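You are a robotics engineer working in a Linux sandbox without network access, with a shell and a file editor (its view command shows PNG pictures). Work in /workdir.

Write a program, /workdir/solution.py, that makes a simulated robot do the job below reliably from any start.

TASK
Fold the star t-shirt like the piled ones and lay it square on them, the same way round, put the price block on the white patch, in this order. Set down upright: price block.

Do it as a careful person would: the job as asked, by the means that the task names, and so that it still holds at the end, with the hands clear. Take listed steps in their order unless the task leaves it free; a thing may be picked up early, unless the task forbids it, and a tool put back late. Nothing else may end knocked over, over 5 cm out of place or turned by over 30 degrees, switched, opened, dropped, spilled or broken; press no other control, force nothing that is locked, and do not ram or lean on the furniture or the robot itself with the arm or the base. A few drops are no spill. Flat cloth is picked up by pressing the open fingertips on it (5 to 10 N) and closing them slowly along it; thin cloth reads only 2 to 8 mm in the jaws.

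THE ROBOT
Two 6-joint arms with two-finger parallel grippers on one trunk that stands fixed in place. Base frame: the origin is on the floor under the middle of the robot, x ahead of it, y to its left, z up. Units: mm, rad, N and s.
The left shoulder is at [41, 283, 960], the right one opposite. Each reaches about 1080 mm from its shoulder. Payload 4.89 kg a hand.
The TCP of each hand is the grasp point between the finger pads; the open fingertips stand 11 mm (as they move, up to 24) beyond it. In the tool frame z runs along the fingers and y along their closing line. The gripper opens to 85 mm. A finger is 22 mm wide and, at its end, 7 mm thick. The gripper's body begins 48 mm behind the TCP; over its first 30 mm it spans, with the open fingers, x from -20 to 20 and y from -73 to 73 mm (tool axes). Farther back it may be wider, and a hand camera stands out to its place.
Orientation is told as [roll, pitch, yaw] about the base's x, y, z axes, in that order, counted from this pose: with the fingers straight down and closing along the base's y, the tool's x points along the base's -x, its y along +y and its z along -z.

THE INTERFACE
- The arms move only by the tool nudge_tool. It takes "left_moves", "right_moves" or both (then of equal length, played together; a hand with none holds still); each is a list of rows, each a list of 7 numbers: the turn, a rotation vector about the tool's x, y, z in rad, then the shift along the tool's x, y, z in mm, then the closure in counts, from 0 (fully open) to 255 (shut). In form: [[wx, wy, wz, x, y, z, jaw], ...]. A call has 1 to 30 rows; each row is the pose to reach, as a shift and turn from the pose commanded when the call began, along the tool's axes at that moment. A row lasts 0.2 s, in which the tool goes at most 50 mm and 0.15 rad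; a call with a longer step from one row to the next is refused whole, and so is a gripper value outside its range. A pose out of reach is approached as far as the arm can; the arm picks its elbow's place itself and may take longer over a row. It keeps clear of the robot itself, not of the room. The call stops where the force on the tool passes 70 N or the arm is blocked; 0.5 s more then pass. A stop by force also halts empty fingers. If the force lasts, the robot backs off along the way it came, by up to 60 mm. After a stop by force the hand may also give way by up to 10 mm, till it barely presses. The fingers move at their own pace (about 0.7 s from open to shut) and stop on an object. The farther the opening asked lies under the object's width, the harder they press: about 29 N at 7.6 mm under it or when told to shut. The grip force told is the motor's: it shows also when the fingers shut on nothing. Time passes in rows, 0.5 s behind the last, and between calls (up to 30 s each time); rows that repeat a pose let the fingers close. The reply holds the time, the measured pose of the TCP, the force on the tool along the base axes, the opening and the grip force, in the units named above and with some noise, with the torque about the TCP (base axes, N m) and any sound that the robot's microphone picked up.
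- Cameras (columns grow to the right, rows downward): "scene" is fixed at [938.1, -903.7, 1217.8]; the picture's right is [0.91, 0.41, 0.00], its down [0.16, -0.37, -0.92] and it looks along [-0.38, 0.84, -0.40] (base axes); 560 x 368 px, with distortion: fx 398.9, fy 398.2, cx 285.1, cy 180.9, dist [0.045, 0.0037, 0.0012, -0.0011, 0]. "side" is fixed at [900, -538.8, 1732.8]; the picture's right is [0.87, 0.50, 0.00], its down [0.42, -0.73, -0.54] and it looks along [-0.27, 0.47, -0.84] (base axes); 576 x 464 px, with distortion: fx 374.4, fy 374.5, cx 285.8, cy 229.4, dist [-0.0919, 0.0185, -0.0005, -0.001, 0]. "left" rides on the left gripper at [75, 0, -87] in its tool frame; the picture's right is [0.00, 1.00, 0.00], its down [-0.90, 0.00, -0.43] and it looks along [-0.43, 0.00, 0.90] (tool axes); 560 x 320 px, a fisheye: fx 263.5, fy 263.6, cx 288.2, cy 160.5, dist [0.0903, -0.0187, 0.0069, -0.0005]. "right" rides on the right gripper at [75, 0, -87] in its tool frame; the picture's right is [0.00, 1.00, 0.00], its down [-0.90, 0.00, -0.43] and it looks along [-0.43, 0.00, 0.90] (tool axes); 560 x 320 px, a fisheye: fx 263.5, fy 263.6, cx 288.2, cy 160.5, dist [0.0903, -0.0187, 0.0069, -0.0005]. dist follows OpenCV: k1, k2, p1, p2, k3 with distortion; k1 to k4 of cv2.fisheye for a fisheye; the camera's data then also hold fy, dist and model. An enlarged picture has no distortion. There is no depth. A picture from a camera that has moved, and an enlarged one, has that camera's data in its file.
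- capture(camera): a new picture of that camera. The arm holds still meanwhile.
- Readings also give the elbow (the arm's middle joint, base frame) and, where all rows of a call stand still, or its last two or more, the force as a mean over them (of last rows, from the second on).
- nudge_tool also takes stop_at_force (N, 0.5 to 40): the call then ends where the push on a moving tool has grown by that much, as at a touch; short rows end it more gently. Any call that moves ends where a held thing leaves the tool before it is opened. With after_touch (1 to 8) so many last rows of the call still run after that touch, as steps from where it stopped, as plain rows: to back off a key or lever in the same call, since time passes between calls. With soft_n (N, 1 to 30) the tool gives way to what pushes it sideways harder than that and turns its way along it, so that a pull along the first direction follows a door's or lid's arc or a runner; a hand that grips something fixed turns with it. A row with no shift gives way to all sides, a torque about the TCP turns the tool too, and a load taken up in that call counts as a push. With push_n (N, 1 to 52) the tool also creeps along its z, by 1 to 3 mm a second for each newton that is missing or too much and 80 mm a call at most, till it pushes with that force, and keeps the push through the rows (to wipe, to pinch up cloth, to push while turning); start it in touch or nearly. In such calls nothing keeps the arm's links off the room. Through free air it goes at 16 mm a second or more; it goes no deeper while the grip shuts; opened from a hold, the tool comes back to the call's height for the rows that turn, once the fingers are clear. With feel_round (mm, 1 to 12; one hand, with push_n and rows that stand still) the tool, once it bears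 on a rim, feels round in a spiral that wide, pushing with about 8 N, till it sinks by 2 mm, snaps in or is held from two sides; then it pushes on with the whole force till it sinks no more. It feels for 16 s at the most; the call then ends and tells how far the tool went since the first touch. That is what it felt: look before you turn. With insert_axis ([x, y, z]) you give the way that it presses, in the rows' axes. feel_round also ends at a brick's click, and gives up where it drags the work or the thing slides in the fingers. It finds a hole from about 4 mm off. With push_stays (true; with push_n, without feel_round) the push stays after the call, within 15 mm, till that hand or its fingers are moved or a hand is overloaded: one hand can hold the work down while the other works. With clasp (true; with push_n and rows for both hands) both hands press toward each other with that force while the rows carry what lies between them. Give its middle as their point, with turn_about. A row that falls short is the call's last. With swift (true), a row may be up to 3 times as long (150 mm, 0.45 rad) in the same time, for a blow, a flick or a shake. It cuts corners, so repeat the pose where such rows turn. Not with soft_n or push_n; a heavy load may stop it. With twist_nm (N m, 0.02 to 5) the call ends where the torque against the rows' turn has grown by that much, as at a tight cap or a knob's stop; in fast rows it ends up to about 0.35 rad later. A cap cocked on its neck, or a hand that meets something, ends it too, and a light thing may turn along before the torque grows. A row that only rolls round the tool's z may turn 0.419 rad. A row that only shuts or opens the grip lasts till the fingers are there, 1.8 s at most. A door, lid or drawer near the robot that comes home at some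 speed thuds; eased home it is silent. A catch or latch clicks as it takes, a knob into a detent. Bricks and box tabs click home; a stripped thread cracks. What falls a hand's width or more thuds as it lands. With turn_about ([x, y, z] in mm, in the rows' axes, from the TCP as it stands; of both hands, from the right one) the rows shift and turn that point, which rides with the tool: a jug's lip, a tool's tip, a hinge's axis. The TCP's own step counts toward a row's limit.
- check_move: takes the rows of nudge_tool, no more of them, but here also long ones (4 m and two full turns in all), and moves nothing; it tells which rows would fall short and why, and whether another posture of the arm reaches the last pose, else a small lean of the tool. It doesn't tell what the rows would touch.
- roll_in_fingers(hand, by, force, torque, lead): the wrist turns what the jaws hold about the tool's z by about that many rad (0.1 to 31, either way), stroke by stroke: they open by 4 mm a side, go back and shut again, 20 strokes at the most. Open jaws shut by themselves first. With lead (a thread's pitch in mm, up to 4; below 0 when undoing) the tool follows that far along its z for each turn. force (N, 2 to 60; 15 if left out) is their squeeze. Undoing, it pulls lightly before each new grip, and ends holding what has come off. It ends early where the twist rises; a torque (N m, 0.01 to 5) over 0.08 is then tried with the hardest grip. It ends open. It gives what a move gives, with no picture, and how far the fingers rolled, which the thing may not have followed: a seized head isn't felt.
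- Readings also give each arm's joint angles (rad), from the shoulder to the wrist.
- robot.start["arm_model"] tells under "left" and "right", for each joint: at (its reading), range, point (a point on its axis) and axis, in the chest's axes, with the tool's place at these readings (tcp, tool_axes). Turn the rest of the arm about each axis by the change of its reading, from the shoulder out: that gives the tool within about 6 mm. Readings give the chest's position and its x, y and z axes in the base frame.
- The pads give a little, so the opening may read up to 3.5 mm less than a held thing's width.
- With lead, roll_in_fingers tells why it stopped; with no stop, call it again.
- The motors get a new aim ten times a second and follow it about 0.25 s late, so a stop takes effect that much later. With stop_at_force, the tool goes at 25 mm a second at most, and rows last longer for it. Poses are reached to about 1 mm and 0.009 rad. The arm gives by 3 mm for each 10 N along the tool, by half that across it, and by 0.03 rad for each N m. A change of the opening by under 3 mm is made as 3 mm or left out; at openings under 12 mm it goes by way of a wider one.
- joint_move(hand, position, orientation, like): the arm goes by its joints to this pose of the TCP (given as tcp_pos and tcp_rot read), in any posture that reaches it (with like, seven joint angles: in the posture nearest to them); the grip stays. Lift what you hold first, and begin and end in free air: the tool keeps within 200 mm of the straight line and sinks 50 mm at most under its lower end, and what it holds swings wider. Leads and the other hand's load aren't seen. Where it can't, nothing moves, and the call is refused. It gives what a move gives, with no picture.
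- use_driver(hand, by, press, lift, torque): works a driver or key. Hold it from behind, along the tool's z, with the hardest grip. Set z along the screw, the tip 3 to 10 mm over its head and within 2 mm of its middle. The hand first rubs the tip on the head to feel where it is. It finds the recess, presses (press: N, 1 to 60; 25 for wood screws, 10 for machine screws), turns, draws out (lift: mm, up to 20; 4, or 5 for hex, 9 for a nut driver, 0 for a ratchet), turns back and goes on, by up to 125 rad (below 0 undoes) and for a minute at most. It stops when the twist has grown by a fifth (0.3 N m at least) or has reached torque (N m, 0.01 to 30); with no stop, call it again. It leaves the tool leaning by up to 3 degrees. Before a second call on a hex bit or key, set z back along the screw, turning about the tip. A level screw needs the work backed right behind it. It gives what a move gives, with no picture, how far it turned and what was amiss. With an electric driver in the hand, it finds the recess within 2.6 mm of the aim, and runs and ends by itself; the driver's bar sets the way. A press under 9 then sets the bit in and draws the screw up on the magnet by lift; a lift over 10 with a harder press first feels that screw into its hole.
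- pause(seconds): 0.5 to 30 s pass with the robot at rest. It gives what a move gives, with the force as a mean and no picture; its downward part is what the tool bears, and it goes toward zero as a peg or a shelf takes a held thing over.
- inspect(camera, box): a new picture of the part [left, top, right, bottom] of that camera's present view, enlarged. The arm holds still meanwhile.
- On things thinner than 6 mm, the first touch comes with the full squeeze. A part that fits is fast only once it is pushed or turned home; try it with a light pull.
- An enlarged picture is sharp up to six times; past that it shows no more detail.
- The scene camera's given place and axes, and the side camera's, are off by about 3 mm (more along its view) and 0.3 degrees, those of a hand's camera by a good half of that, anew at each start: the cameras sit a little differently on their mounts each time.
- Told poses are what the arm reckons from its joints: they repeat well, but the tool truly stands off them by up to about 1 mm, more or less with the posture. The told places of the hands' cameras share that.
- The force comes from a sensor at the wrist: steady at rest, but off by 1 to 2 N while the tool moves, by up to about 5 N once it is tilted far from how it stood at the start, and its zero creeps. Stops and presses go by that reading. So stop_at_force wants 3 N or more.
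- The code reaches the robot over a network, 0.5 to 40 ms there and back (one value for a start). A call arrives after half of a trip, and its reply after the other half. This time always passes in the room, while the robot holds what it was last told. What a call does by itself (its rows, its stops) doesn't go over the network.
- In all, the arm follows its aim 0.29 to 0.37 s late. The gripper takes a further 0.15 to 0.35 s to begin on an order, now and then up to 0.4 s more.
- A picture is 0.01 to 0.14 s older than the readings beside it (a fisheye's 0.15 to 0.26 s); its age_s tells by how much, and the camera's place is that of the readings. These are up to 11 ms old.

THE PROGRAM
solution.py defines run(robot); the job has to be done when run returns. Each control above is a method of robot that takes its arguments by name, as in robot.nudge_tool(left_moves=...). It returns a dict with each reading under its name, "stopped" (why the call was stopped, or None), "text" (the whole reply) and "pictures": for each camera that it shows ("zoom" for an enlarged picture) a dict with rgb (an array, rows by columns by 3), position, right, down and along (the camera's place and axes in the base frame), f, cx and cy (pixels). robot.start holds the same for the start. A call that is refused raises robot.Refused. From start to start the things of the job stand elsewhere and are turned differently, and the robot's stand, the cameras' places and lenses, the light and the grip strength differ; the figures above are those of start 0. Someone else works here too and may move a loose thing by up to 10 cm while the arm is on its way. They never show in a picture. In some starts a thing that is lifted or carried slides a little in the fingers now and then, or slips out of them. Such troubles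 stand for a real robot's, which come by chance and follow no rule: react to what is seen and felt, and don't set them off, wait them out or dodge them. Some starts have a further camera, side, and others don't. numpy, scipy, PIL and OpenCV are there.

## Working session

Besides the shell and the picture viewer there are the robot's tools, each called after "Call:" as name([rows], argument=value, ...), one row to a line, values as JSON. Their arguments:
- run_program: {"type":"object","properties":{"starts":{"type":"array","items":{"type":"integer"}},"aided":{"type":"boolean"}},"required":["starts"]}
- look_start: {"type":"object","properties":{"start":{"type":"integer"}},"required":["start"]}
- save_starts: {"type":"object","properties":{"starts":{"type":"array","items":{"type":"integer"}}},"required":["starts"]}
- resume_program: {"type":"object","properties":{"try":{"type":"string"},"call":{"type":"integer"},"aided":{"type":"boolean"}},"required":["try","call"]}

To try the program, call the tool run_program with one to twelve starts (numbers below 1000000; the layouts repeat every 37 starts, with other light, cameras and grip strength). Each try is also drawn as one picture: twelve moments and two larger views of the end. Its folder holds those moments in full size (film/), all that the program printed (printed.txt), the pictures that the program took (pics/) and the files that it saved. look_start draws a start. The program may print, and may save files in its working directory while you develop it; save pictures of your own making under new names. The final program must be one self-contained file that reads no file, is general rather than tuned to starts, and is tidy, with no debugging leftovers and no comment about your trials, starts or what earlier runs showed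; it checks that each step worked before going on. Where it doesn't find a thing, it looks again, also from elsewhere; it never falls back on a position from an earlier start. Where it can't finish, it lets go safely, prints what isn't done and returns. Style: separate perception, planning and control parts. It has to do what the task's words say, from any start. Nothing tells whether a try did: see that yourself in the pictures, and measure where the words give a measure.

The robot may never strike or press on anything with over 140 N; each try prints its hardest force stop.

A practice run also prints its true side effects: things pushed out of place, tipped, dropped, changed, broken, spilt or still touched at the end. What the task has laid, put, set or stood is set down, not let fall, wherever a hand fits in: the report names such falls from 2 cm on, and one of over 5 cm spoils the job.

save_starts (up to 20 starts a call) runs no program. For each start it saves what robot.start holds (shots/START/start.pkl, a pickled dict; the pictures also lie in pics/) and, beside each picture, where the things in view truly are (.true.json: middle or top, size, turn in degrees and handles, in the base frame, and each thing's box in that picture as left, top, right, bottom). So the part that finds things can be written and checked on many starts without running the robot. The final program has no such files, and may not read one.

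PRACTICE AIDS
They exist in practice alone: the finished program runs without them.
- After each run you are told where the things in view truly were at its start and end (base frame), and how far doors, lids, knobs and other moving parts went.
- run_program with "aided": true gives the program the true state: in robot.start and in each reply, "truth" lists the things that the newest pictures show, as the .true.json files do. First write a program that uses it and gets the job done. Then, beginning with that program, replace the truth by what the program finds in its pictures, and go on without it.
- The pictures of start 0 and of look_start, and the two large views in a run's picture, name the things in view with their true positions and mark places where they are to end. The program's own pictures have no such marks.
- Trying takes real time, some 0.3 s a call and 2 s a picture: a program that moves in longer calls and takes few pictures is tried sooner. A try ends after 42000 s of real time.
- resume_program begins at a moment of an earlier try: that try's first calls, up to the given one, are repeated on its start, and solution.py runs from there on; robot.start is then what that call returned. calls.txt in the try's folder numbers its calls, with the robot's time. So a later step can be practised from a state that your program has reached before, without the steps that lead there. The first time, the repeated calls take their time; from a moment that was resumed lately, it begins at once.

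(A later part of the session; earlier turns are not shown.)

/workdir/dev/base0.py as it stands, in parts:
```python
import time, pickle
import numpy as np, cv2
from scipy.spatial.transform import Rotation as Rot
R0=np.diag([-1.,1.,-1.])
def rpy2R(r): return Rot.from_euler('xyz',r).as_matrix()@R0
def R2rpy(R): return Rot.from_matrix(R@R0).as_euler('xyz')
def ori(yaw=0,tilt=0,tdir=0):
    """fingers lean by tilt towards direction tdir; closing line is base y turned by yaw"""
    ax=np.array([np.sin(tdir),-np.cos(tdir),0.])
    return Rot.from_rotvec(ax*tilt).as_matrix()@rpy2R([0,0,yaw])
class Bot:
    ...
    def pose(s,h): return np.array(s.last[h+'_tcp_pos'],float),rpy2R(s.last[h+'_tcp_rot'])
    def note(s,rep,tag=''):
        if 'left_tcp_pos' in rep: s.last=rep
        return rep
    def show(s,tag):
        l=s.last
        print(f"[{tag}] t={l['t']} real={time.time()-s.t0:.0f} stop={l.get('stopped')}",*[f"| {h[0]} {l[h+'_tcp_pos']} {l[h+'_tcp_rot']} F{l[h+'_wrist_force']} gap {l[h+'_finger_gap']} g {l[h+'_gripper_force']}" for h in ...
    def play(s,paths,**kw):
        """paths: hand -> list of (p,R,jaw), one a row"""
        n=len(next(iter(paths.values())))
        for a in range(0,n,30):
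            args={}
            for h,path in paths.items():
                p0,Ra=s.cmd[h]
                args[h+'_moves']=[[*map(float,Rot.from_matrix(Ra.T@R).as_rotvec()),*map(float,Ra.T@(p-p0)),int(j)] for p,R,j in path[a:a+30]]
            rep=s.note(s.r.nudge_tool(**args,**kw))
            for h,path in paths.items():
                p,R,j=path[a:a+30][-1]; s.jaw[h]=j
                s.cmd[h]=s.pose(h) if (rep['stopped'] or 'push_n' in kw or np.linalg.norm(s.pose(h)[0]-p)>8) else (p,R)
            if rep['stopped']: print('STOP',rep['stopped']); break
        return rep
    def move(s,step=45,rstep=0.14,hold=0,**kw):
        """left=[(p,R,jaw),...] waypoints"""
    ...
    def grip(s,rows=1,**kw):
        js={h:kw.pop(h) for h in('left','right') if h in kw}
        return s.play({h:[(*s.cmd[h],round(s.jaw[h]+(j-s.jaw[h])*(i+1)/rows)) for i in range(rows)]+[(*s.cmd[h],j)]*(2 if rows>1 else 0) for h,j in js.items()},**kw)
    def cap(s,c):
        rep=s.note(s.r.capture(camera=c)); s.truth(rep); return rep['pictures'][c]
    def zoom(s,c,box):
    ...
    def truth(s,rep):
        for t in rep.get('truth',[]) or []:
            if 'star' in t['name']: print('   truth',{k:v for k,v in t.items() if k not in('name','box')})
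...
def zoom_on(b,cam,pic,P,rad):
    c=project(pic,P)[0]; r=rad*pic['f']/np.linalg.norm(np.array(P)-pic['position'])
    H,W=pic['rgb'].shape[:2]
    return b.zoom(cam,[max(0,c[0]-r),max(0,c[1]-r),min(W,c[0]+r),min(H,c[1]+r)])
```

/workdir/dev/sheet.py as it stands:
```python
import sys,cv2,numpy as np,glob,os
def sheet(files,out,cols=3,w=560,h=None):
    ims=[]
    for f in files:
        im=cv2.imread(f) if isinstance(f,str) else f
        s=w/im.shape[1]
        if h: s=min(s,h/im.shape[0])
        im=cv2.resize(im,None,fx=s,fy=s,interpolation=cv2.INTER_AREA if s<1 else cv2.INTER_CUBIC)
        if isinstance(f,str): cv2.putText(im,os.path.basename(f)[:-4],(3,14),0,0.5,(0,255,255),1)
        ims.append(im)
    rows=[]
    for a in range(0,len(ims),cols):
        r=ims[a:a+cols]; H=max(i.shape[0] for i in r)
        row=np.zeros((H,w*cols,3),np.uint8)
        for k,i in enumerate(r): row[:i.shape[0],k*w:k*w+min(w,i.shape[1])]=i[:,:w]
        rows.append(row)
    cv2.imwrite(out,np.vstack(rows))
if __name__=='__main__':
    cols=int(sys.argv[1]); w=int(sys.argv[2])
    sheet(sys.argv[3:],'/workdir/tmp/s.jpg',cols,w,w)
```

View /workdir/tmp/s.jpg

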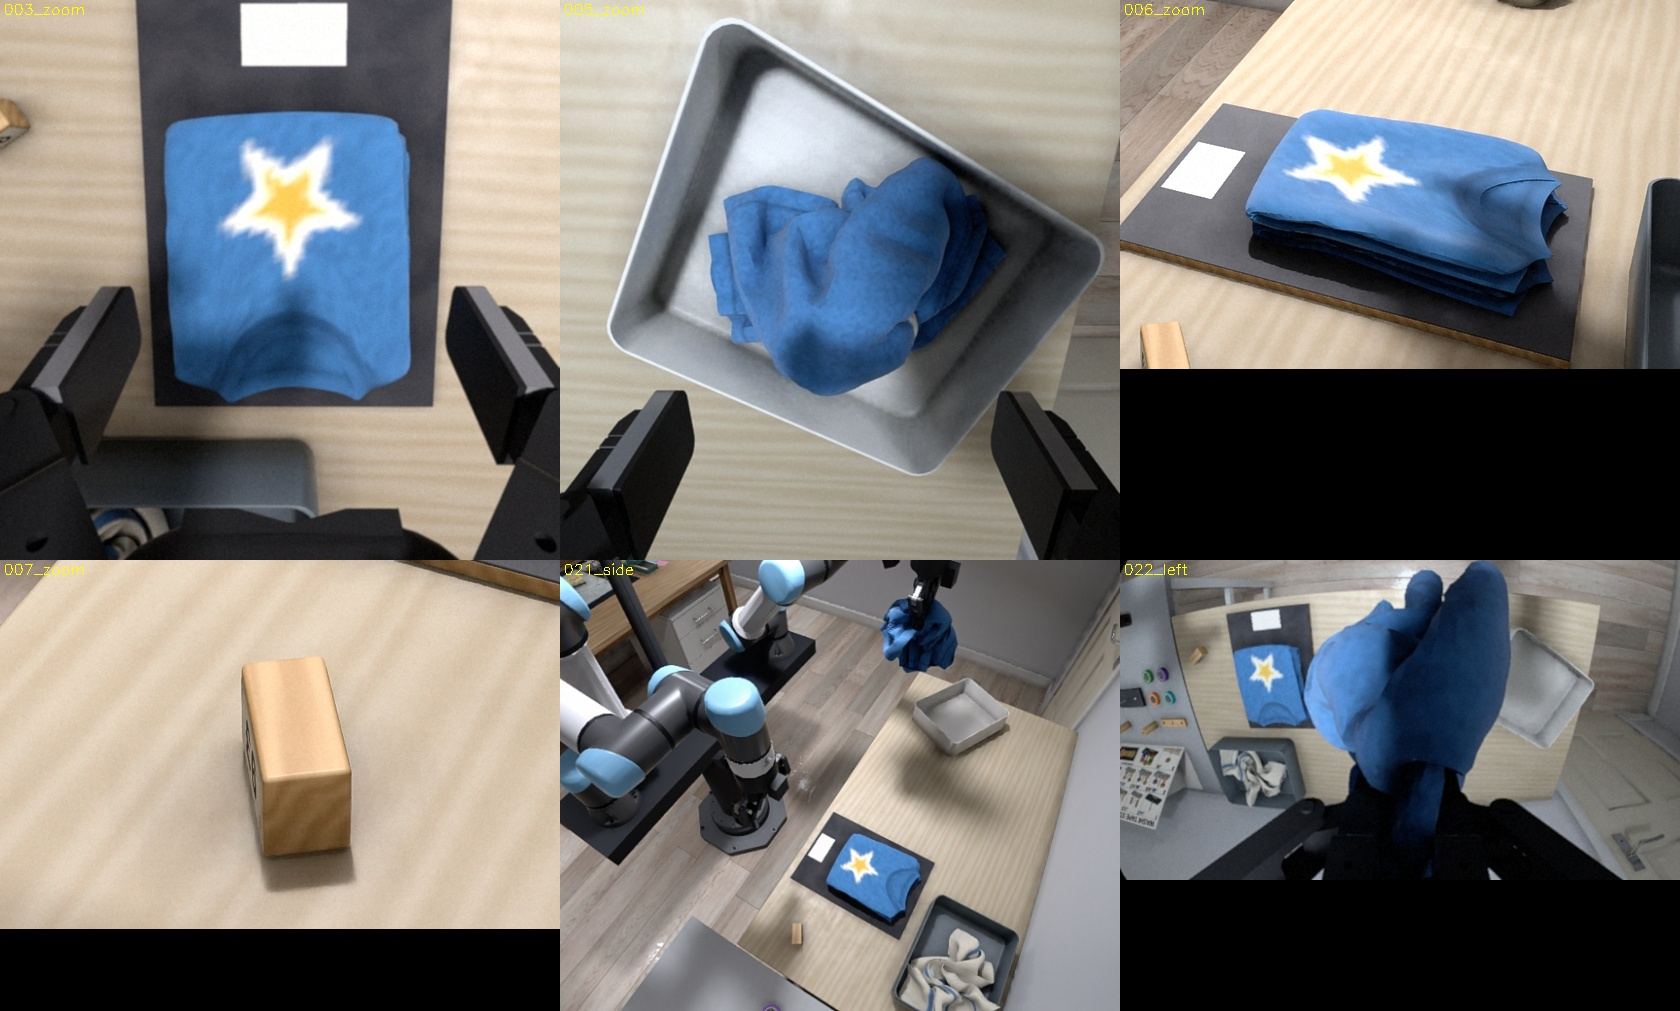

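```bash
cd /workdir/dev && cat > kin0.py <<'E'
class Arm:
    def __init__(s,model,chest):
        k=[0,1,3,4,5,6]
        s.at=np.array(model['at'])[k]; s.rng=np.array(model['range'])[k]
        s.pt=np.array(model['point'])[k]+chest; s.ax=np.array(model['axis'],float)[k]; s.ax/=np.linalg.norm(s.ax,axis=1)[:,None]
        s.tcp=np.array(model['tcp'])+chest; s.R=Rot.from_matrix(np.array(model['tool_axes']).T).as_matrix()
    def fk(s,q):
        R=np.eye(3); t=np.zeros(3); P=[];A=[]
        for i in range(6):
            P.append(R@s.pt[i]+t); A.append(R@s.ax[i])
            Ri=cv2.Rodrigues(s.ax[i]*(q[i]-s.at[i]))[0]
            t=R@(s.pt[i]-Ri@s.pt[i])+t; R=R@Ri
        return R@s.tcp+t,R@s.R,np.array(P),np.array(A)
    def ik(s,p,R,q):
        q=np.array(q,float)
        for _ in range(60):
            pp,RR,P,A=s.fk(q)
            e=np.r_[(p-pp)/300,cv2.Rodrigues(R@RR.T)[0].ravel()]
            if np.abs(e).max()<1e-3: return q
            J=np.vstack([np.cross(A,pp-P).T/300,A.T])
            d=J.T@np.linalg.solve(J@J.T+1e-4*np.eye(6),e)
            q=np.clip(q+d*min(1,0.4/np.abs(d).max()),s.rng[:,0]+0.03,s.rng[:,1]-0.03)
        return None
def frame(z,x):
    z=np.array(z,float); z/=np.linalg.norm(z); x=np.array(x,float); x-=z*(x@z); x/=np.linalg.norm(x)
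    return np.stack([x,np.cross(z,x),z],1)
BASE={'left':np.array([60,420,960.]),'right':np.array([60,-420,960.])}
def radial(h,p):
    d=np.array(p,float)-BASE[h]; d[2]=0; return d/np.linalg.norm(d)
E
cat > /tmp/t.py <<'E'
exec(open('/workdir/dev/base0.py').read()); exec(open('/workdir/dev/kin0.py').read())
s=pickle.load(open('/workdir/shots/0/start.pkl','rb'))
A={h:Arm(s['arm_model'][h],np.array([0,0,960.])) for h in BASE}
for h in A:
  for tilt in [0,0.35,0.6,0.8]:
    out=[]
    for y in [-300,-100,0,100,200,300,500]:
        q=A[h].at; best=0
        for x in range(500,1200,10):
            p=np.array([x,y,752.]); d=radial(h,p)
            q2=A[h].ik(p,ori(0,tilt,np.arctan2(d[1],d[0])),q)
            if q2 is None: break
            q=q2; best=x
        out.append(best)
    print(h,tilt,out)
for h in A:
    for z in [800,900,1000,1100,1300,1500]:
        p=np.array([600,0,z]); d=radial(h,p)
        print(h,z,np.round(A[h].ik(p,frame(d,[0,0,-1]),A[h].at),2) if A[h].ik(p,frame(d,[0,0,-1]),A[h].at) is not None else None, A[h].ik(p,ori(0),A[h].at) is not None)
E
python3 /tmp/t.py
```

```text
left 0 [640, 820, 880, 920, 950, 970, 980]
left 0.35 [750, 910, 970, 1010, 1030, 1050, 1060]
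left 0.6 [810, 960, 1010, 1050, 1080, 1090, 1100]
left 0.8 [840, 980, 1030, 1070, 1090, 1110, 1110]
right 0 [970, 920, 880, 820, 740, 640, 0]
right 0.35 [1050, 1010, 970, 910, 840, 750, 0]
right 0.6 [1090, 1050, 1010, 960, 890, 810, 550]
right 0.8 [1110, 1070, 1030, 980, 920, 840, 590]
left 800 [ 0.35  1.26  1.84  4.67  1.26 -0.  ] True
left 900 [ 0.35  1.01  1.98  4.55  1.26 -0.  ] True
left 1000 [ 0.35  0.75  2.05  4.37  1.26 -0.  ] True
left 1100 [ 0.35  0.52  2.06  4.14  1.26 -0.  ] True
left 1300 [ 0.35  0.17  1.87  3.62  1.26 -0.  ] True
left 1500 [ 0.35  0.07  1.46  3.1   1.26 -0.  ] False
right 800 [0.35 1.26 1.84 4.67 1.26 0.  ] True
right 900 [0.35 1.01 1.98 4.55 1.26 0.  ] True
right 1000 [0.35 0.75 2.05 4.37 1.26 0.  ] True
right 1100 [0.35 0.52 2.06 4.14 1.26 0.  ] True
right 1300 [0.35 0.17 1.87 3.62 1.26 0.  ] True
right 1500 [0.35 0.07 1.46 3.1  1.26 0.  ] False
```

```bash
cd /workdir/dev && cat > e2.py <<'E'
def tee(b,cam='scene'):
    for c in [cam,'side','scene']:
        rep=b.note(b.r.capture(camera=c))
        for t in rep['truth']:
            if 'star' in t['name']:
                print('   truth',t['own_corners'],t['neck'],t['centre'],t['lies_open']); return t
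def look(b,P,rad=330):
    st=b.r.start['pictures']
    for c in('scene','side'):
        try: zoom_on(b,c,st[c],P,rad)
        except Exception as e: print(e)
def run(robot):
    b=Bot(robot)
    t=[t for t in robot.start['truth'] if 'star' in t['name']][0]
    c=np.array(t['centre']); 
    b.move(left=([c[0],c[1],900],ori(0),100),right=([450,-300,1000],ori(0),0))
    b.move(left=([c[0],c[1],790],),step=25); b.show('down')
    b.grip(left=255); b.show('closed')
    b.move(left=[([c[0],c[1],1150],),([600,150,1200],)]); b.show('lift')
    hold,free='left','right'
    P=np.array([480,0,1200.])
    for k in range(2):
        b.move(**{hold:(P,ori(0))},hold=4)
        t=tee(b); look(b,[480,0,950])
        oc=np.array(t['own_corners']); i=oc[:,2].argmin(); g=oc[i]; print('lowest',i,g)
        d=radial(free,g); R=frame(d,[0,0,-1]); g=g+[0,0,18]
        b.move(**{free:[(g-d*170,R,0),(g+d*5,R,0)]}); b.cap(free)
        b.grip(**{free:255}); b.show('got'); tee(b)
        sg=1 if hold=='left' else -1
        L=np.linalg.norm(P-g)*0.85
        b.move(**{hold:([480,sg*L/2,1150],ori(0)),free:([480,-sg*L/2,1150],frame([0,sg*0.7,-0.7],[0,0,-1]) if 0 else ori(0))}); b.show('spread')
        tee(b); look(b,[480,0,1000])
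        if k==1: break
        b.grip(**{hold:0}); b.move(**{hold:([450,sg*350,1200],)})
        hold,free=free,hold
    b.show('end')
E
cat base0.py kin0.py e2.py > ../solution.py
```

```text
(no output)
```

Call:
run_program(starts=[0,9,6], aided=true)

```text
start 0: the program crashed; ended at 31 s after 24 calls; force stops 0; side effects: fair tee on the floor; picture: runs/004_start0/film.png
truly, at the start (base frame, mm): blue star t-shirt middle [835.0, 458.0, 778.0], its own corners (two of the hem, then the upper outer ends) [[775.0, 491.0, 746.0], [824.0, 464.0, 745.0], [816.0, 362.0, 745.0], [822.0, 558.0, 749.0]], the middle of its top edge [912.0, 412.0, 745.0], 21% lying open; price block middle [723.0, -442.0, 755.0], turned 123.0 degrees; white patch top [652.0, -204.0, 748.0], turned -90.0 degrees; folded blue t-shirt middle [825.0, -209.0, 779.0], turned -89.0 degrees; black stall board middle [790.0, -204.0, 744.0], turned -90.0 degrees; folded blue t-shirt middle [835.0, -205.0, 758.0], turned -91.0 degrees
truly, at the end (base frame, mm): blue star t-shirt middle [476.0, 86.0, 15.0], its own corners (two of the hem, then the upper outer ends) [[389.0, 60.0, 2.0], [457.0, -24.0, 1.0], [447.0, -93.0, 2.0], [494.0, 230.0, 5.0]], the middle of its top edge [548.0, 17.0, 2.0], 34% lying open; price block middle [723.0, -442.0, 755.0], turned 123.0 degrees; white patch top [652.0, -204.0, 748.0], turned -90.0 degrees
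0, 1000.2] [0.0, 0.0, 0.0] F[-0.1, 0.8, -0.2] gap 85.3 g 0.1
[lift] t=14.1 real=214 stop=None | l [599.5, 149.6, 1199.8] [0.003, -0.005, -0.002] F[0.8, 0.2, -0.3] gap 7.1 g 13.1 | r [449.8, -300.0, 1000.1] [0.0, 0.0, 0.0] F[0.1, 1.1, 0.4] gap 85.3 g 0.1
   truth [[423.0, 2.0, 1014.0], [468.0, 27.0, 1114.0], [485.0, -22.0, 1014.0], [412.0, 25.0, 933.0]] [577.0, -15.0, 1041.0] [473.0, 3.0, 1095.0] 0.14
lowest 3 [412.  25. 933.]
   truth {'centre': [472.0, 2.0, 1095.0], 'corners': [[372.0, 3.0, 1010.0], [408.0, -76.0, 1071.0], [577.0, -21.0, 1042.0], [498.0, 60.0, 965.0]], 'top_z': 1209.0, 'own_corners': [[424.0, -2.0, 1013.0], [468.0, 27.0, 1114.0], [484.0, -27.0, 1015.0], [409.0, 24.0, 933.0]], 'lies_open': 0.14, 'neck': [577.0, -21.0, 1042.0]}
[got] t=20.5 real=290 stop=None | l [479.9, 0.2, 1200.1] [0.001, -0.003, -0.002] F[0.2, 0.4, -0.5] gap 7.1 g 12.6 | r [380.1, -207.0, 976.4] [0.262, -0.741, 0.254] F[0.5, -0.4, 0.8] gap 0.0 g 21.1
   truth [[424.0, -2.0, 1013.0], [469.0, 26.0, 1113.0], [484.0, -28.0, 1015.0], [408.0, 25.0, 933.0]] [577.0, -22.0, 1042.0] [472.0, 2.0, 1095.0] 0.14
[spread] t=22.7 real=315 stop=None | l [480.1, 110.3, 1150.0] [0.0, -0.003, -0.002] F[0.6, -0.5, -1.2] gap 7.1 g 12.9 | r [479.5, -109.4, 1149.5] [-0.002, -0.003, 0.005] F[-0.3, -0.4, -0.6] gap 0.0 g 21.1
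   truth [[424.0, 106.0, 964.0], [468.0, 136.0, 1063.0], [485.0, 81.0, 966.0], [408.0, 128.0, 882.0]] [579.0, 87.0, 993.0] [472.0, 111.0, 1045.0] 0.13
   truth [[389.0, 60.0, 2.0], [457.0, -24.0, 1.0], [447.0, -93.0, 2.0], [494.0, 230.0, 5.0]] [548.0, 17.0, 2.0] [476.0, 86.0, 15.0] 0.34
lowest 1 [457. -24.   1.]
Traceback (most recent call last):
  File "solution.py", line 143, in run
    b.move(**{free:[(g-d*170,R,0),(g+d*5,R,0)]}); b.cap(free)
    ~~~~~~^^^^^^^^^^^^^^^^^^^^^^^^^^^^^^^^^^^^^^
  File "solution.py", line 59, in move
    return s.play(paths,**kw)
           ~~~~~~^^^^^^^^^^^^
  File "solution.py", line 33, in play
    rep=s.note(s.r.nudge_tool(**args,**kw))
               ~~~~~~~~~~~~~~^^^^^^^^^^^^^
Refused: row 1 steps farther than a row can; nothing moved

start 9: the program crashed; ended at 25 s after 24 calls; force stops 0; side effects: fair tee on the floor; picture: runs/004_start9/film.png
truly, at the start (base frame, mm): blue star t-shirt middle [674.0, 297.0, 778.0], its own corners (two of the hem, then the upper outer ends) [[607.0, 312.0, 746.0], [662.0, 299.0, 745.0], [681.0, 199.0, 745.0], [634.0, 389.0, 749.0]], the middle of its top edge [760.0, 273.0, 745.0], 21% lying open; price block middle [586.0, -536.0, 755.0], turned 58.0 degrees; white patch top [558.0, -324.0, 748.0], turned -92.0 degrees; folded blue t-shirt middle [730.0, -334.0, 779.0], turned -91.0 degrees; folded blue t-shirt middle [740.0, -332.0, 758.0], turned -93.0 degrees; black stall board middle [695.0, -328.0, 744.0], turned -92.0 degrees; white tub middle [667.0, 295.0, 780.0], turned -102.0 degrees; grey tub middle [999.0, -420.0, 780.0], turned -90.0 degrees; tea towel middle [1004.0, -437.0, 767.0], its own corners [[980.0, -396.0, 745.0], [1091.0, -401.0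, 751.0], [1112.0, -462.0, 824.0], [920.0, -551.0, 752.0]], 23% lying open
truly, at the end (base frame, mm): blue star t-shirt middle [471.0, 86.0, 11.0], its own corners (two of the hem, then the upper outer ends) [[508.0, 32.0, 1.0], [473.0, -37.0, 2.0], [253.0, 64.0, 1.0], [660.0, 95.0, 3.0]], the middle of its top edge [442.0, 211.0, 2.0], 47% lying open; price block middle [586.0, -536.0, 755.0], turned 58.0 degrees; white patch top [558.0, -324.0, 748.0], turned -92.0 degrees; white tub middle [667.0, 295.0, 780.0], turned -102.0 degrees
, -300.4, 999.9] [-0.002, 0.0, 0.002] F[0.1, 0.2, 0.1] gap 85.3 g 0.0
[lift] t=8.9 real=140 stop=None | l [599.9, 150.1, 1200.0] [0.002, -0.002, -0.002] F[-0.3, 0.1, -1.1] gap 6.7 g 26.7 | r [450.2, -300.4, 999.8] [-0.002, 0.0, 0.0] F[0.4, 0.2, 0.1] gap 85.3 g 0.1
   truth [[434.0, -7.0, 1019.0], [460.0, 10.0, 1082.0], [514.0, -22.0, 1036.0], [392.0, 37.0, 974.0]] [571.0, 2.0, 1053.0] [476.0, 4.0, 1110.0] 0.15
lowest 3 [392.  37. 974.]
   truth {'centre': [475.0, 2.0, 1110.0], 'corners': [[373.0, -12.0, 1052.0], [461.0, -86.0, 1082.0], [571.0, 8.0, 1046.0], [449.0, 73.0, 992.0]], 'top_z': 1222.0, 'own_corners': [[432.0, -11.0, 1019.0], [460.0, 8.0, 1082.0], [514.0, -22.0, 1035.0], [388.0, 24.0, 974.0]], 'lies_open': 0.15, 'neck': [570.0, 2.0, 1053.0]}
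[got] t=15.1 real=222 stop=None | l [479.9, 0.1, 1199.6] [0.0, 0.002, -0.002] F[-0.2, -0.2, -1.0] gap 6.7 g 27.1 | r [368.0, -196.3, 995.7] [0.283, -0.797, 0.286] F[-1.1, 2.6, -1.8] gap 0.0 g 27.0
   truth [[432.0, -10.0, 1019.0], [460.0, 9.0, 1082.0], [515.0, -21.0, 1035.0], [388.0, 26.0, 974.0]] [570.0, 2.0, 1053.0] [475.0, 3.0, 1110.0] 0.15
[spread] t=17.2 real=249 stop=None | l [480.0, 97.5, 1150.0] [-0.002, 0.0, -0.002] F[-0.1, -0.7, -0.6] gap 6.7 g 26.6 | r [479.2, -97.3, 1149.6] [0.0, 0.004, 0.005] F[-1.0, 0.7, -0.4] gap 0.0 g 27.1
   truth [[434.0, 87.0, 970.0], [460.0, 107.0, 1032.0], [514.0, 74.0, 986.0], [390.0, 133.0, 924.0]] [571.0, 100.0, 1003.0] [476.0, 101.0, 1061.0] 0.15
   truth [[508.0, 32.0, 1.0], [473.0, -37.0, 2.0], [253.0, 64.0, 1.0], [660.0, 95.0, 3.0]] [442.0, 211.0, 2.0] [471.0, 86.0, 11.0] 0.47
lowest 0 [508.  32.   1.]
Traceback (most recent call last):
  File "solution.py", line 143, in run
    b.move(**{free:[(g-d*170,R,0),(g+d*5,R,0)]}); b.cap(free)
    ~~~~~~^^^^^^^^^^^^^^^^^^^^^^^^^^^^^^^^^^^^^^
  File "solution.py", line 59, in move
    return s.play(paths,**kw)
           ~~~~~~^^^^^^^^^^^^
  File "solution.py", line 33, in play
    rep=s.note(s.r.nudge_tool(**args,**kw))
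               ~~~~~~~~~~~~~~^^^^^^^^^^^^^
Refused: row 1 steps farther than a row can; nothing moved

start 6: the program crashed; ended at 29 s after 24 calls; force stops 0; side effects: fair tee on the floor; picture: runs/004_start6/film.png
truly, at the start (base frame, mm): blue star t-shirt middle [768.0, 381.0, 778.0], its own corners (two of the hem, then the upper outer ends) [[699.0, 382.0, 746.0], [755.0, 381.0, 745.0], [795.0, 287.0, 745.0], [710.0, 464.0, 749.0]], the middle of its top edge [857.0, 375.0, 745.0], 21% lying open; price block middle [656.0, -409.0, 755.0], turned 91.0 degrees; white patch top [600.0, -208.0, 748.0], turned -92.0 degrees; folded blue t-shirt middle [772.0, -219.0, 779.0], turned -91.0 degrees; black stall board middle [737.0, -213.0, 744.0], turned -92.0 degrees; folded blue t-shirt middle [782.0, -217.0, 758.0], turned -94.0 degrees
truly, at the end (base frame, mm): blue star t-shirt middle [426.0, 97.0, 16.0], its own corners (two of the hem, then the upper outer ends) [[508.0, 4.0, 2.0], [530.0, 27.0, 4.0], [291.0, 147.0, 31.0], [569.0, 95.0, 10.0]], the middle of its top edge [376.0, 190.0, 25.0], 34% lying open; price block middle [656.0, -409.0, 755.0], turned 91.0 degrees; white patch top [600.0, -208.0, 748.0], turned -92.0 degrees; white tub middle [762.0, 378.0, 780.0], turned -91.0 degrees
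449.7, -299.8, 1000.1] [0.0, 0.002, 0.0] F[0.0, 0.9, 0.6] gap 85.0 g 0.2
[lift] t=11.1 real=177 stop=None | l [599.7, 150.3, 1199.3] [0.0, -0.002, 0.0] F[0.3, 0.7, -0.7] gap 8.0 g 27.5 | r [449.8, -299.8, 1000.0] [0.0, 0.002, 0.0] F[0.1, 0.8, 0.2] gap 85.0 g 0.0
   truth [[434.0, -17.0, 1004.0], [456.0, -4.0, 1087.0], [522.0, -26.0, 1045.0], [391.0, 46.0, 978.0]] [564.0, 10.0, 1054.0] [476.0, 4.0, 1112.0] 0.14
lowest 3 [391.  46. 978.]
   truth {'centre': [476.0, 4.0, 1112.0], 'corners': [[393.0, 56.0, 988.0], [392.0, -38.0, 1101.0], [564.0, -47.0, 1127.0], [561.0, 17.0, 1046.0]], 'top_z': 1220.0, 'own_corners': [[434.0, -17.0, 1004.0], [456.0, -4.0, 1087.0], [522.0, -24.0, 1044.0], [394.0, 43.0, 977.0]], 'lies_open': 0.14, 'neck': [564.0, 14.0, 1054.0]}
[got] t=17.8 real=283 stop=None | l [479.7, 0.2, 1199.5] [-0.002, 0.0, 0.0] F[-0.6, 0.9, 0.0] gap 8.0 g 27.3 | r [367.4, -191.2, 998.0] [0.288, -0.808, 0.293] F[-1.4, -2.4, -0.1] gap 0.0 g 30.1
   truth [[433.0, -16.0, 1004.0], [455.0, -4.0, 1087.0], [522.0, -24.0, 1044.0], [395.0, 42.0, 977.0]] [565.0, 14.0, 1054.0] [477.0, 4.0, 1112.0] 0.14
[spread] t=19.9 real=316 stop=None | l [479.9, 96.5, 1149.3] [-0.004, 0.0, 0.0] F[0.0, 0.6, -0.4] gap 8.0 g 27.4 | r [480.5, -96.4, 1148.9] [-0.002, 0.005, -0.002] F[-0.6, 0.8, 0.3] gap 0.0 g 30.2
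   truth [[434.0, 76.0, 954.0], [456.0, 91.0, 1037.0], [522.0, 69.0, 995.0], [392.0, 138.0, 927.0]] [565.0, 105.0, 1004.0] [477.0, 99.0, 1062.0] 0.14
   truth [[508.0, 4.0, 2.0], [530.0, 27.0, 4.0], [291.0, 147.0, 31.0], [569.0, 95.0, 10.0]] [376.0, 190.0, 25.0] [426.0, 97.0, 16.0] 0.34
lowest 0 [508.   4.   2.]
Traceback (most recent call last):
  File "solution.py", line 143, in run
    b.move(**{free:[(g-d*170,R,0),(g+d*5,R,0)]}); b.cap(free)
    ~~~~~~^^^^^^^^^^^^^^^^^^^^^^^^^^^^^^^^^^^^^^
  File "solution.py", line 59, in move
    return s.play(paths,**kw)
           ~~~~~~^^^^^^^^^^^^
  File "solution.py", line 33, in play
    rep=s.note(s.r.nudge_tool(**args,**kw))
               ~~~~~~~~~~~~~~^^^^^^^^^^^^^
Refused: row 1 steps farther than a row can; nothing moved
```

```bash
cd /workdir; ls -d runs/*; for r in runs/00[4-9]*; do echo $r; ls -la --time-style=full-iso $r/solution.py $r/printed.txt; cut -c1-250 $r/printed.txt; done
```

```text
runs/003_start0
runs/004_start0
runs/004_start6
runs/004_start9
runs/004_start0
-rw-r--r-- 1 agent agent 2822 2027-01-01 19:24:12.545680867 +0000 runs/004_start0/printed.txt
-rw-r--r-- 1 agent agent 7807 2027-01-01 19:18:31.213730920 +0000 runs/004_start0/solution.py
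[down] t=4.3 real=33 stop=None | l [835.0, 458.3, 791.9] [0.0, -0.002, -0.002] F[0.0, -0.4, 2.8] gap 51.7 g 0.5 | r [449.7, -300.1, 1000.2] [0.0, 0.0, 0.0] F[-0.1, 0.8, 0.1] gap 85.3 g 0.0
[closed] t=10.0 real=158 stop=None | l [834.9, 457.8, 791.3] [0.0, -0.005, -0.001] F[0.3, -0.6, 2.6] gap 7.5 g 14.2 | r [449.7, -300.0, 1000.2] [0.0, 0.0, 0.0] F[-0.1, 0.8, -0.2] gap 85.3 g 0.1
[lift] t=14.1 real=214 stop=None | l [599.5, 149.6, 1199.8] [0.003, -0.005, -0.002] F[0.8, 0.2, -0.3] gap 7.1 g 13.1 | r [449.8, -300.0, 1000.1] [0.0, 0.0, 0.0] F[0.1, 1.1, 0.4] gap 85.3 g 0.1
   truth [[423.0, 2.0, 1014.0], [468.0, 27.0, 1114.0], [485.0, -22.0, 1014.0], [412.0, 25.0, 933.0]] [577.0, -15.0, 1041.0] [473.0, 3.0, 1095.0] 0.14
lowest 3 [412.  25. 933.]
   truth {'centre': [472.0, 2.0, 1095.0], 'corners': [[372.0, 3.0, 1010.0], [408.0, -76.0, 1071.0], [577.0, -21.0, 1042.0], [498.0, 60.0, 965.0]], 'top_z': 1209.0, 'own_corners': [[424.0, -2.0, 1013.0], [468.0, 27.0, 1114.0], [484.0, -27.0, 1015.0], 
[got] t=20.5 real=290 stop=None | l [479.9, 0.2, 1200.1] [0.001, -0.003, -0.002] F[0.2, 0.4, -0.5] gap 7.1 g 12.6 | r [380.1, -207.0, 976.4] [0.262, -0.741, 0.254] F[0.5, -0.4, 0.8] gap 0.0 g 21.1
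   truth [[424.0, -2.0, 1013.0], [469.0, 26.0, 1113.0], [484.0, -28.0, 1015.0], [408.0, 25.0, 933.0]] [577.0, -22.0, 1042.0] [472.0, 2.0, 1095.0] 0.14
[spread] t=22.7 real=315 stop=None | l [480.1, 110.3, 1150.0] [0.0, -0.003, -0.002] F[0.6, -0.5, -1.2] gap 7.1 g 12.9 | r [479.5, -109.4, 1149.5] [-0.002, -0.003, 0.005] F[-0.3, -0.4, -0.6] gap 0.0 g 21.1
   truth [[424.0, 106.0, 964.0], [468.0, 136.0, 1063.0], [485.0, 81.0, 966.0], [408.0, 128.0, 882.0]] [579.0, 87.0, 993.0] [472.0, 111.0, 1045.0] 0.13
   truth [[389.0, 60.0, 2.0], [457.0, -24.0, 1.0], [447.0, -93.0, 2.0], [494.0, 230.0, 5.0]] [548.0, 17.0, 2.0] [476.0, 86.0, 15.0] 0.34
lowest 1 [457. -24.   1.]
Traceback (most recent call last):
  File "solution.py", line 143, in run
    b.move(**{free:[(g-d*170,R,0),(g+d*5,R,0)]}); b.cap(free)
    ~~~~~~^^^^^^^^^^^^^^^^^^^^^^^^^^^^^^^^^^^^^^
  File "solution.py", line 59, in move
    return s.play(paths,**kw)
           ~~~~~~^^^^^^^^^^^^
  File "solution.py", line 33, in play
    rep=s.note(s.r.nudge_tool(**args,**kw))
               ~~~~~~~~~~~~~~^^^^^^^^^^^^^
Refused: row 1 steps farther than a row can; nothing moved
runs/004_start6
-rw-r--r-- 1 agent agent 2804 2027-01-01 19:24:17.077681032 +0000 runs/004_start6/printed.txt
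-rw-r--r-- 1 agent agent 7807 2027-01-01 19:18:31.910042359 +0000 runs/004_start6/solution.py
[down] t=4.3 real=33 stop=None | l [768.0, 380.7, 791.1] [0.0, -0.003, 0.0] F[0.3, 0.8, 2.8] gap 52.5 g 0.4 | r [449.8, -299.8, 1000.1] [0.0, 0.002, 0.0] F[-0.1, 0.9, 0.6] gap 85.0 g 0.1
[closed] t=7.4 real=111 stop=None | l [767.8, 380.8, 790.8] [-0.002, 0.0, 0.0] F[-0.2, 0.2, 3.1] gap 8.0 g 28.0 | r [449.7, -299.8, 1000.1] [0.0, 0.002, 0.0] F[0.0, 0.9, 0.6] gap 85.0 g 0.2
[lift] t=11.1 real=177 stop=None | l [599.7, 150.3, 1199.3] [0.0, -0.002, 0.0] F[0.3, 0.7, -0.7] gap 8.0 g 27.5 | r [449.8, -299.8, 1000.0] [0.0, 0.002, 0.0] F[0.1, 0.8, 0.2] gap 85.0 g 0.0
   truth [[434.0, -17.0, 1004.0], [456.0, -4.0, 1087.0], [522.0, -26.0, 1045.0], [391.0, 46.0, 978.0]] [564.0, 10.0, 1054.0] [476.0, 4.0, 1112.0] 0.14
lowest 3 [391.  46. 978.]
   truth {'centre': [476.0, 4.0, 1112.0], 'corners': [[393.0, 56.0, 988.0], [392.0, -38.0, 1101.0], [564.0, -47.0, 1127.0], [561.0, 17.0, 1046.0]], 'top_z': 1220.0, 'own_corners': [[434.0, -17.0, 1004.0], [456.0, -4.0, 1087.0], [522.0, -24.0, 1044.0]
[got] t=17.8 real=283 stop=None | l [479.7, 0.2, 1199.5] [-0.002, 0.0, 0.0] F[-0.6, 0.9, 0.0] gap 8.0 g 27.3 | r [367.4, -191.2, 998.0] [0.288, -0.808, 0.293] F[-1.4, -2.4, -0.1] gap 0.0 g 30.1
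   truth [[433.0, -16.0, 1004.0], [455.0, -4.0, 1087.0], [522.0, -24.0, 1044.0], [395.0, 42.0, 977.0]] [565.0, 14.0, 1054.0] [477.0, 4.0, 1112.0] 0.14
[spread] t=19.9 real=316 stop=None | l [479.9, 96.5, 1149.3] [-0.004, 0.0, 0.0] F[0.0, 0.6, -0.4] gap 8.0 g 27.4 | r [480.5, -96.4, 1148.9] [-0.002, 0.005, -0.002] F[-0.6, 0.8, 0.3] gap 0.0 g 30.2
   truth [[434.0, 76.0, 954.0], [456.0, 91.0, 1037.0], [522.0, 69.0, 995.0], [392.0, 138.0, 927.0]] [565.0, 105.0, 1004.0] [477.0, 99.0, 1062.0] 0.14
   truth [[508.0, 4.0, 2.0], [530.0, 27.0, 4.0], [291.0, 147.0, 31.0], [569.0, 95.0, 10.0]] [376.0, 190.0, 25.0] [426.0, 97.0, 16.0] 0.34
lowest 0 [508.   4.   2.]
Traceback (most recent call last):
  File "solution.py", line 143, in run
    b.move(**{free:[(g-d*170,R,0),(g+d*5,R,0)]}); b.cap(free)
    ~~~~~~^^^^^^^^^^^^^^^^^^^^^^^^^^^^^^^^^^^^^^
  File "solution.py", line 59, in move
    return s.play(paths,**kw)
           ~~~~~~^^^^^^^^^^^^
  File "solution.py", line 33, in play
    rep=s.note(s.r.nudge_tool(**args,**kw))
               ~~~~~~~~~~~~~~^^^^^^^^^^^^^
Refused: row 1 steps farther than a row can; nothing moved
runs/004_start9
-rw-r--r-- 1 agent agent 2817 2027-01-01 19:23:10.149678586 +0000 runs/004_start9/printed.txt
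-rw-r--r-- 1 agent agent 7807 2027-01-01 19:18:31.784262886 +0000 runs/004_start9/solution.py
[down] t=3.5 real=29 stop=None | l [673.8, 296.9, 790.7] [0.0, 0.002, 0.0] F[0.1, 0.0, 3.0] gap 51.7 g 0.1 | r [450.0, -300.5, 999.9] [-0.002, 0.0, 0.002] F[-0.1, 0.3, -0.1] gap 85.3 g 0.1
[closed] t=5.9 real=90 stop=None | l [673.4, 297.0, 790.4] [-0.004, -0.004, -0.002] F[-0.3, -0.5, 3.3] gap 7.1 g 27.9 | r [450.0, -300.4, 999.9] [-0.002, 0.0, 0.002] F[0.1, 0.2, 0.1] gap 85.3 g 0.0
[lift] t=8.9 real=140 stop=None | l [599.9, 150.1, 1200.0] [0.002, -0.002, -0.002] F[-0.3, 0.1, -1.1] gap 6.7 g 26.7 | r [450.2, -300.4, 999.8] [-0.002, 0.0, 0.0] F[0.4, 0.2, 0.1] gap 85.3 g 0.1
   truth [[434.0, -7.0, 1019.0], [460.0, 10.0, 1082.0], [514.0, -22.0, 1036.0], [392.0, 37.0, 974.0]] [571.0, 2.0, 1053.0] [476.0, 4.0, 1110.0] 0.15
lowest 3 [392.  37. 974.]
   truth {'centre': [475.0, 2.0, 1110.0], 'corners': [[373.0, -12.0, 1052.0], [461.0, -86.0, 1082.0], [571.0, 8.0, 1046.0], [449.0, 73.0, 992.0]], 'top_z': 1222.0, 'own_corners': [[432.0, -11.0, 1019.0], [460.0, 8.0, 1082.0], [514.0, -22.0, 1035.0], 
[got] t=15.1 real=222 stop=None | l [479.9, 0.1, 1199.6] [0.0, 0.002, -0.002] F[-0.2, -0.2, -1.0] gap 6.7 g 27.1 | r [368.0, -196.3, 995.7] [0.283, -0.797, 0.286] F[-1.1, 2.6, -1.8] gap 0.0 g 27.0
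   truth [[432.0, -10.0, 1019.0], [460.0, 9.0, 1082.0], [515.0, -21.0, 1035.0], [388.0, 26.0, 974.0]] [570.0, 2.0, 1053.0] [475.0, 3.0, 1110.0] 0.15
[spread] t=17.2 real=249 stop=None | l [480.0, 97.5, 1150.0] [-0.002, 0.0, -0.002] F[-0.1, -0.7, -0.6] gap 6.7 g 26.6 | r [479.2, -97.3, 1149.6] [0.0, 0.004, 0.005] F[-1.0, 0.7, -0.4] gap 0.0 g 27.1
   truth [[434.0, 87.0, 970.0], [460.0, 107.0, 1032.0], [514.0, 74.0, 986.0], [390.0, 133.0, 924.0]] [571.0, 100.0, 1003.0] [476.0, 101.0, 1061.0] 0.15
   truth [[508.0, 32.0, 1.0], [473.0, -37.0, 2.0], [253.0, 64.0, 1.0], [660.0, 95.0, 3.0]] [442.0, 211.0, 2.0] [471.0, 86.0, 11.0] 0.47
lowest 0 [508.  32.   1.]
Traceback (most recent call last):
  File "solution.py", line 143, in run
    b.move(**{free:[(g-d*170,R,0),(g+d*5,R,0)]}); b.cap(free)
    ~~~~~~^^^^^^^^^^^^^^^^^^^^^^^^^^^^^^^^^^^^^^
  File "solution.py", line 59, in move
    return s.play(paths,**kw)
           ~~~~~~^^^^^^^^^^^^
  File "solution.py", line 33, in play
    rep=s.note(s.r.nudge_tool(**args,**kw))
               ~~~~~~~~~~~~~~^^^^^^^^^^^^^
Refused: row 1 steps farther than a row can; nothing moved
```

```bash
cd /workdir/runs; ls 004_start9/pics | grep png | tr '\n' ' '; python3 /workdir/dev/sheet.py 3 560 $(ls 004_start9/pics/*zoom.png | head -2) $(ls 004_start0/pics/*zoom.png | head -2) $(ls 004_start6/pics/*zoom.png | head -2)
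```

```text
000_left.png 000_right.png 000_scene.png 000_side.png 008_scene.png 009_zoom.png 010_zoom.png 012_right.png 014_scene.png 016_scene.png 017_zoom.png 018_zoom.png 023_scene.png 024_zoom.png 025_zoom.png 
```

View /workdir/tmp/s.jpg

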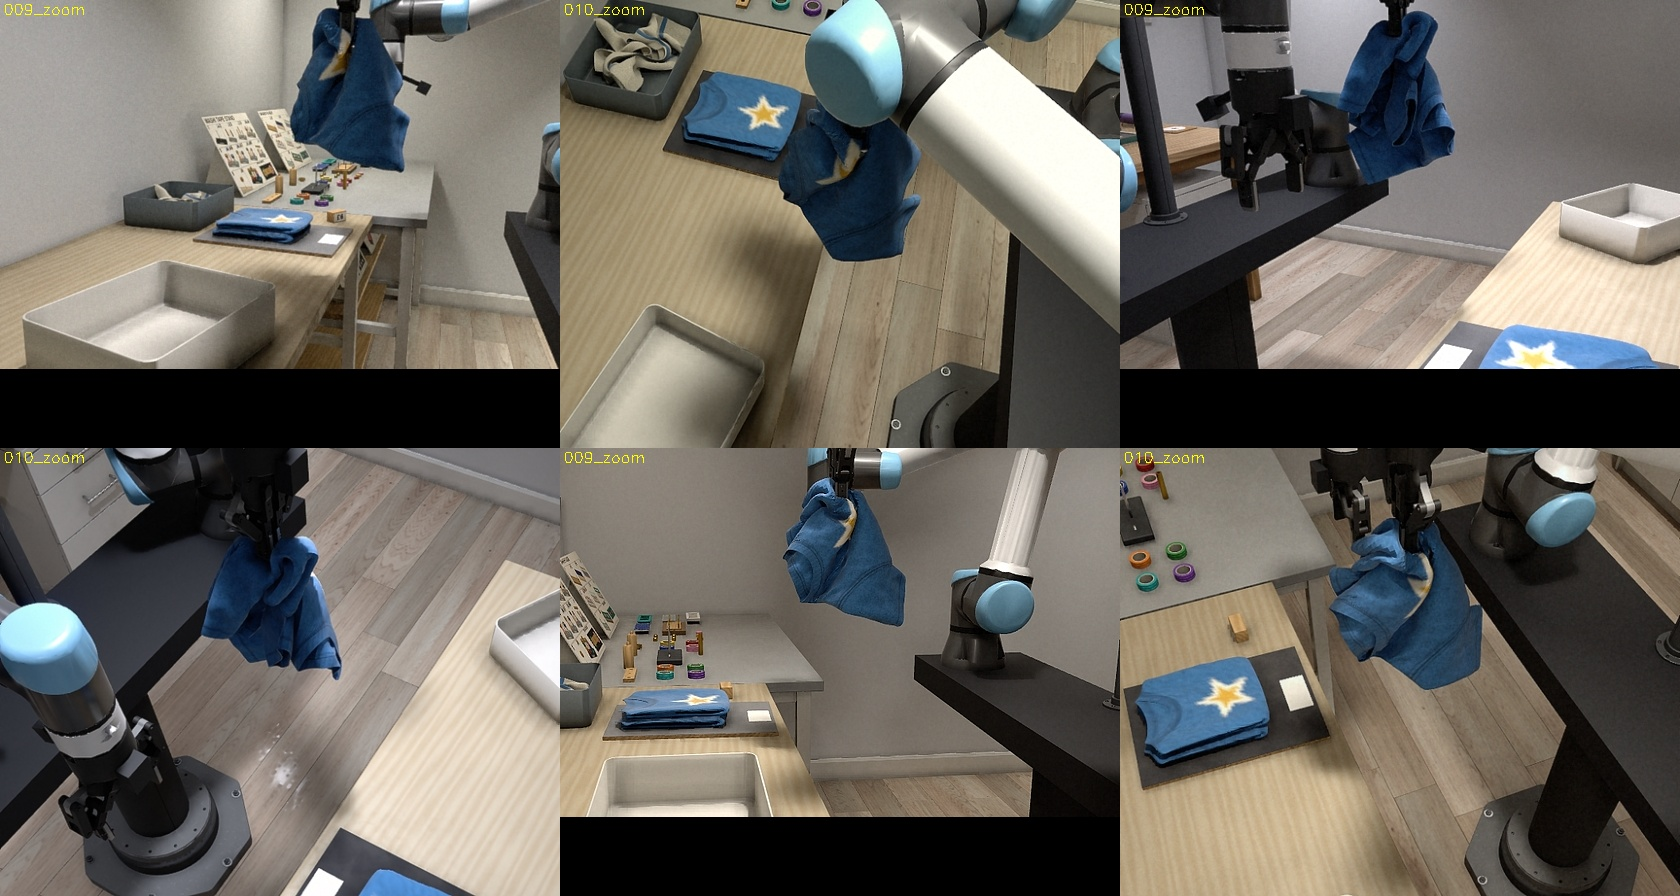

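```bash
cd /workdir/dev && python3 - <<'E'
s=open('base0.py').read()
s=s.replace("import time, pickle\n","import time, pickle\n_log=open('log.txt','w',buffering=1)\ndef print(*a): _log.write(' '.join(str(np.round(x,1) if isinstance(x,np.ndarray) else x) for x in a)+'\\n')\n")
s=s.replace("""            rep=s.note(s.r.nudge_tool(**args,**kw))
""","""            rep=s.note(s.r.nudge_tool(**args,**kw)); short=False
""").replace("""            if rep['stopped']: print('STOP',rep['stopped']); break
""","""                if np.linalg.norm(s.pose(h)[0]-p)>15 and not kw: short=True; print('SHORT',h,p,s.pose(h)[0],rep['text'][:300])
            if rep['stopped']: print('STOP',rep['stopped'][:100]); break
            if short: raise RuntimeError('short')
""")
s=s.replace("""        print(f"[{tag}] t={l['t']} real={time.time()-s.t0:.0f} stop={l.get('stopped')}",*[f"| {h[0]} {l[h+'_tcp_pos']} {l[h+'_tcp_rot']} F{l[h+'_wrist_force']} gap {l[h+'_finger_gap']} g {l[h+'_gripper_force']}" for h in('left','right')])""",
"""        print(f"[{tag}] t={l['t']} real={time.time()-s.t0:.0f}",*[f"| {h[0]} {np.round(l[h+'_tcp_pos']).astype(int)} F{l[h+'_wrist_force']} gap {l[h+'_finger_gap']} g {l[h+'_gripper_force']}" for h in('left','right')])""")
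s=s.replace("rep=s.note(s.r.capture(camera=c)); s.truth(rep);","rep=s.note(s.r.capture(camera=c));")
s+='''
def tee(b,quiet=False):
    for c in ['side','scene','left','right']:
        rep=b.note(b.r.capture(camera=c))
        for t in rep['truth']:
            if 'star' in t['name']:
                if not quiet: print('   truth',np.array(t['own_corners']).astype(int).tolist(),t['neck'],t['lies_open'])
                return t
def look(b,P,rad=330):
    st=b.r.start['pictures']
    for c in('scene','side'):
        try: zoom_on(b,c,st[c],P,rad)
        except Exception as e: print(e)
'''
open('base0.py','w').write(s)
E
cat > e3.py <<'E'
def airgrab(b,free,g,tilt=1.3):
    d=radial(free,g); z=d*np.sin(tilt)+np.array([0,0,-np.cos(tilt)]); R=frame(z,[0,0,-1])
    b.move(**{free:[(g-d*170,R,0),(g+z*8,R,0)]}); b.cap(free)
    b.move(**{free:[(g+z*7,R,255)]},hold=5); b.show('got')
    assert b.last[free+'_finger_gap']>0.7
def run(robot):
    b=Bot(robot)
    t=[t for t in robot.start['truth'] if 'star' in t['name']][0]
    pa=np.array([t for t in robot.start['truth'] if 'patch' in t['name']][0]['top'])
    c=np.array(t['centre']); 
    b.move(left=[([c[0],c[1],900],ori(0),100),([c[0],c[1],800],),([c[0],c[1],799],None,255)],right=[([550,-300,1100],ori(0),0)]*3,hold=5); b.show('closed')
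    P=np.array([670,60,1300.])
    b.move(left=[([c[0],c[1],1100],),(P,)],hold=2); b.show('lift')
    hold,free='left','right'
    for k in range(3):
        t=tee(b); look(b,P-[0,0,250])
        oc=np.array(t['own_corners']); i=oc[:,2].argmin()
        if k==2 or (k==1 and held<2):
            i=1-held if held<2 else 5-held
        g=oc[i]; print('target',i,g); held=i
        u=P-g; u/=np.linalg.norm(u)
        airgrab(b,free,g+u*18)
        sg=1 if hold=='left' else -1
        L=np.linalg.norm(P-g)*0.9
        b.move(**{hold:([650,sg*L/2,1250],ori(0)),free:([650,-sg*L/2,1250],ori(0))},hold=2); b.show('spread')
        tee(b); look(b,[650,0,1100])
        if k==2: break
        b.move(**{hold:[([650,sg*L/2+sg,1250],None,0)]},hold=3)
        b.move(**{hold:([520,sg*380,1200],),free:(P,)},hold=4)
        hold,free=free,hold
    b.show('end')
E
cat base0.py kin0.py e3.py > ../solution.py
```

```text
(no output)
```

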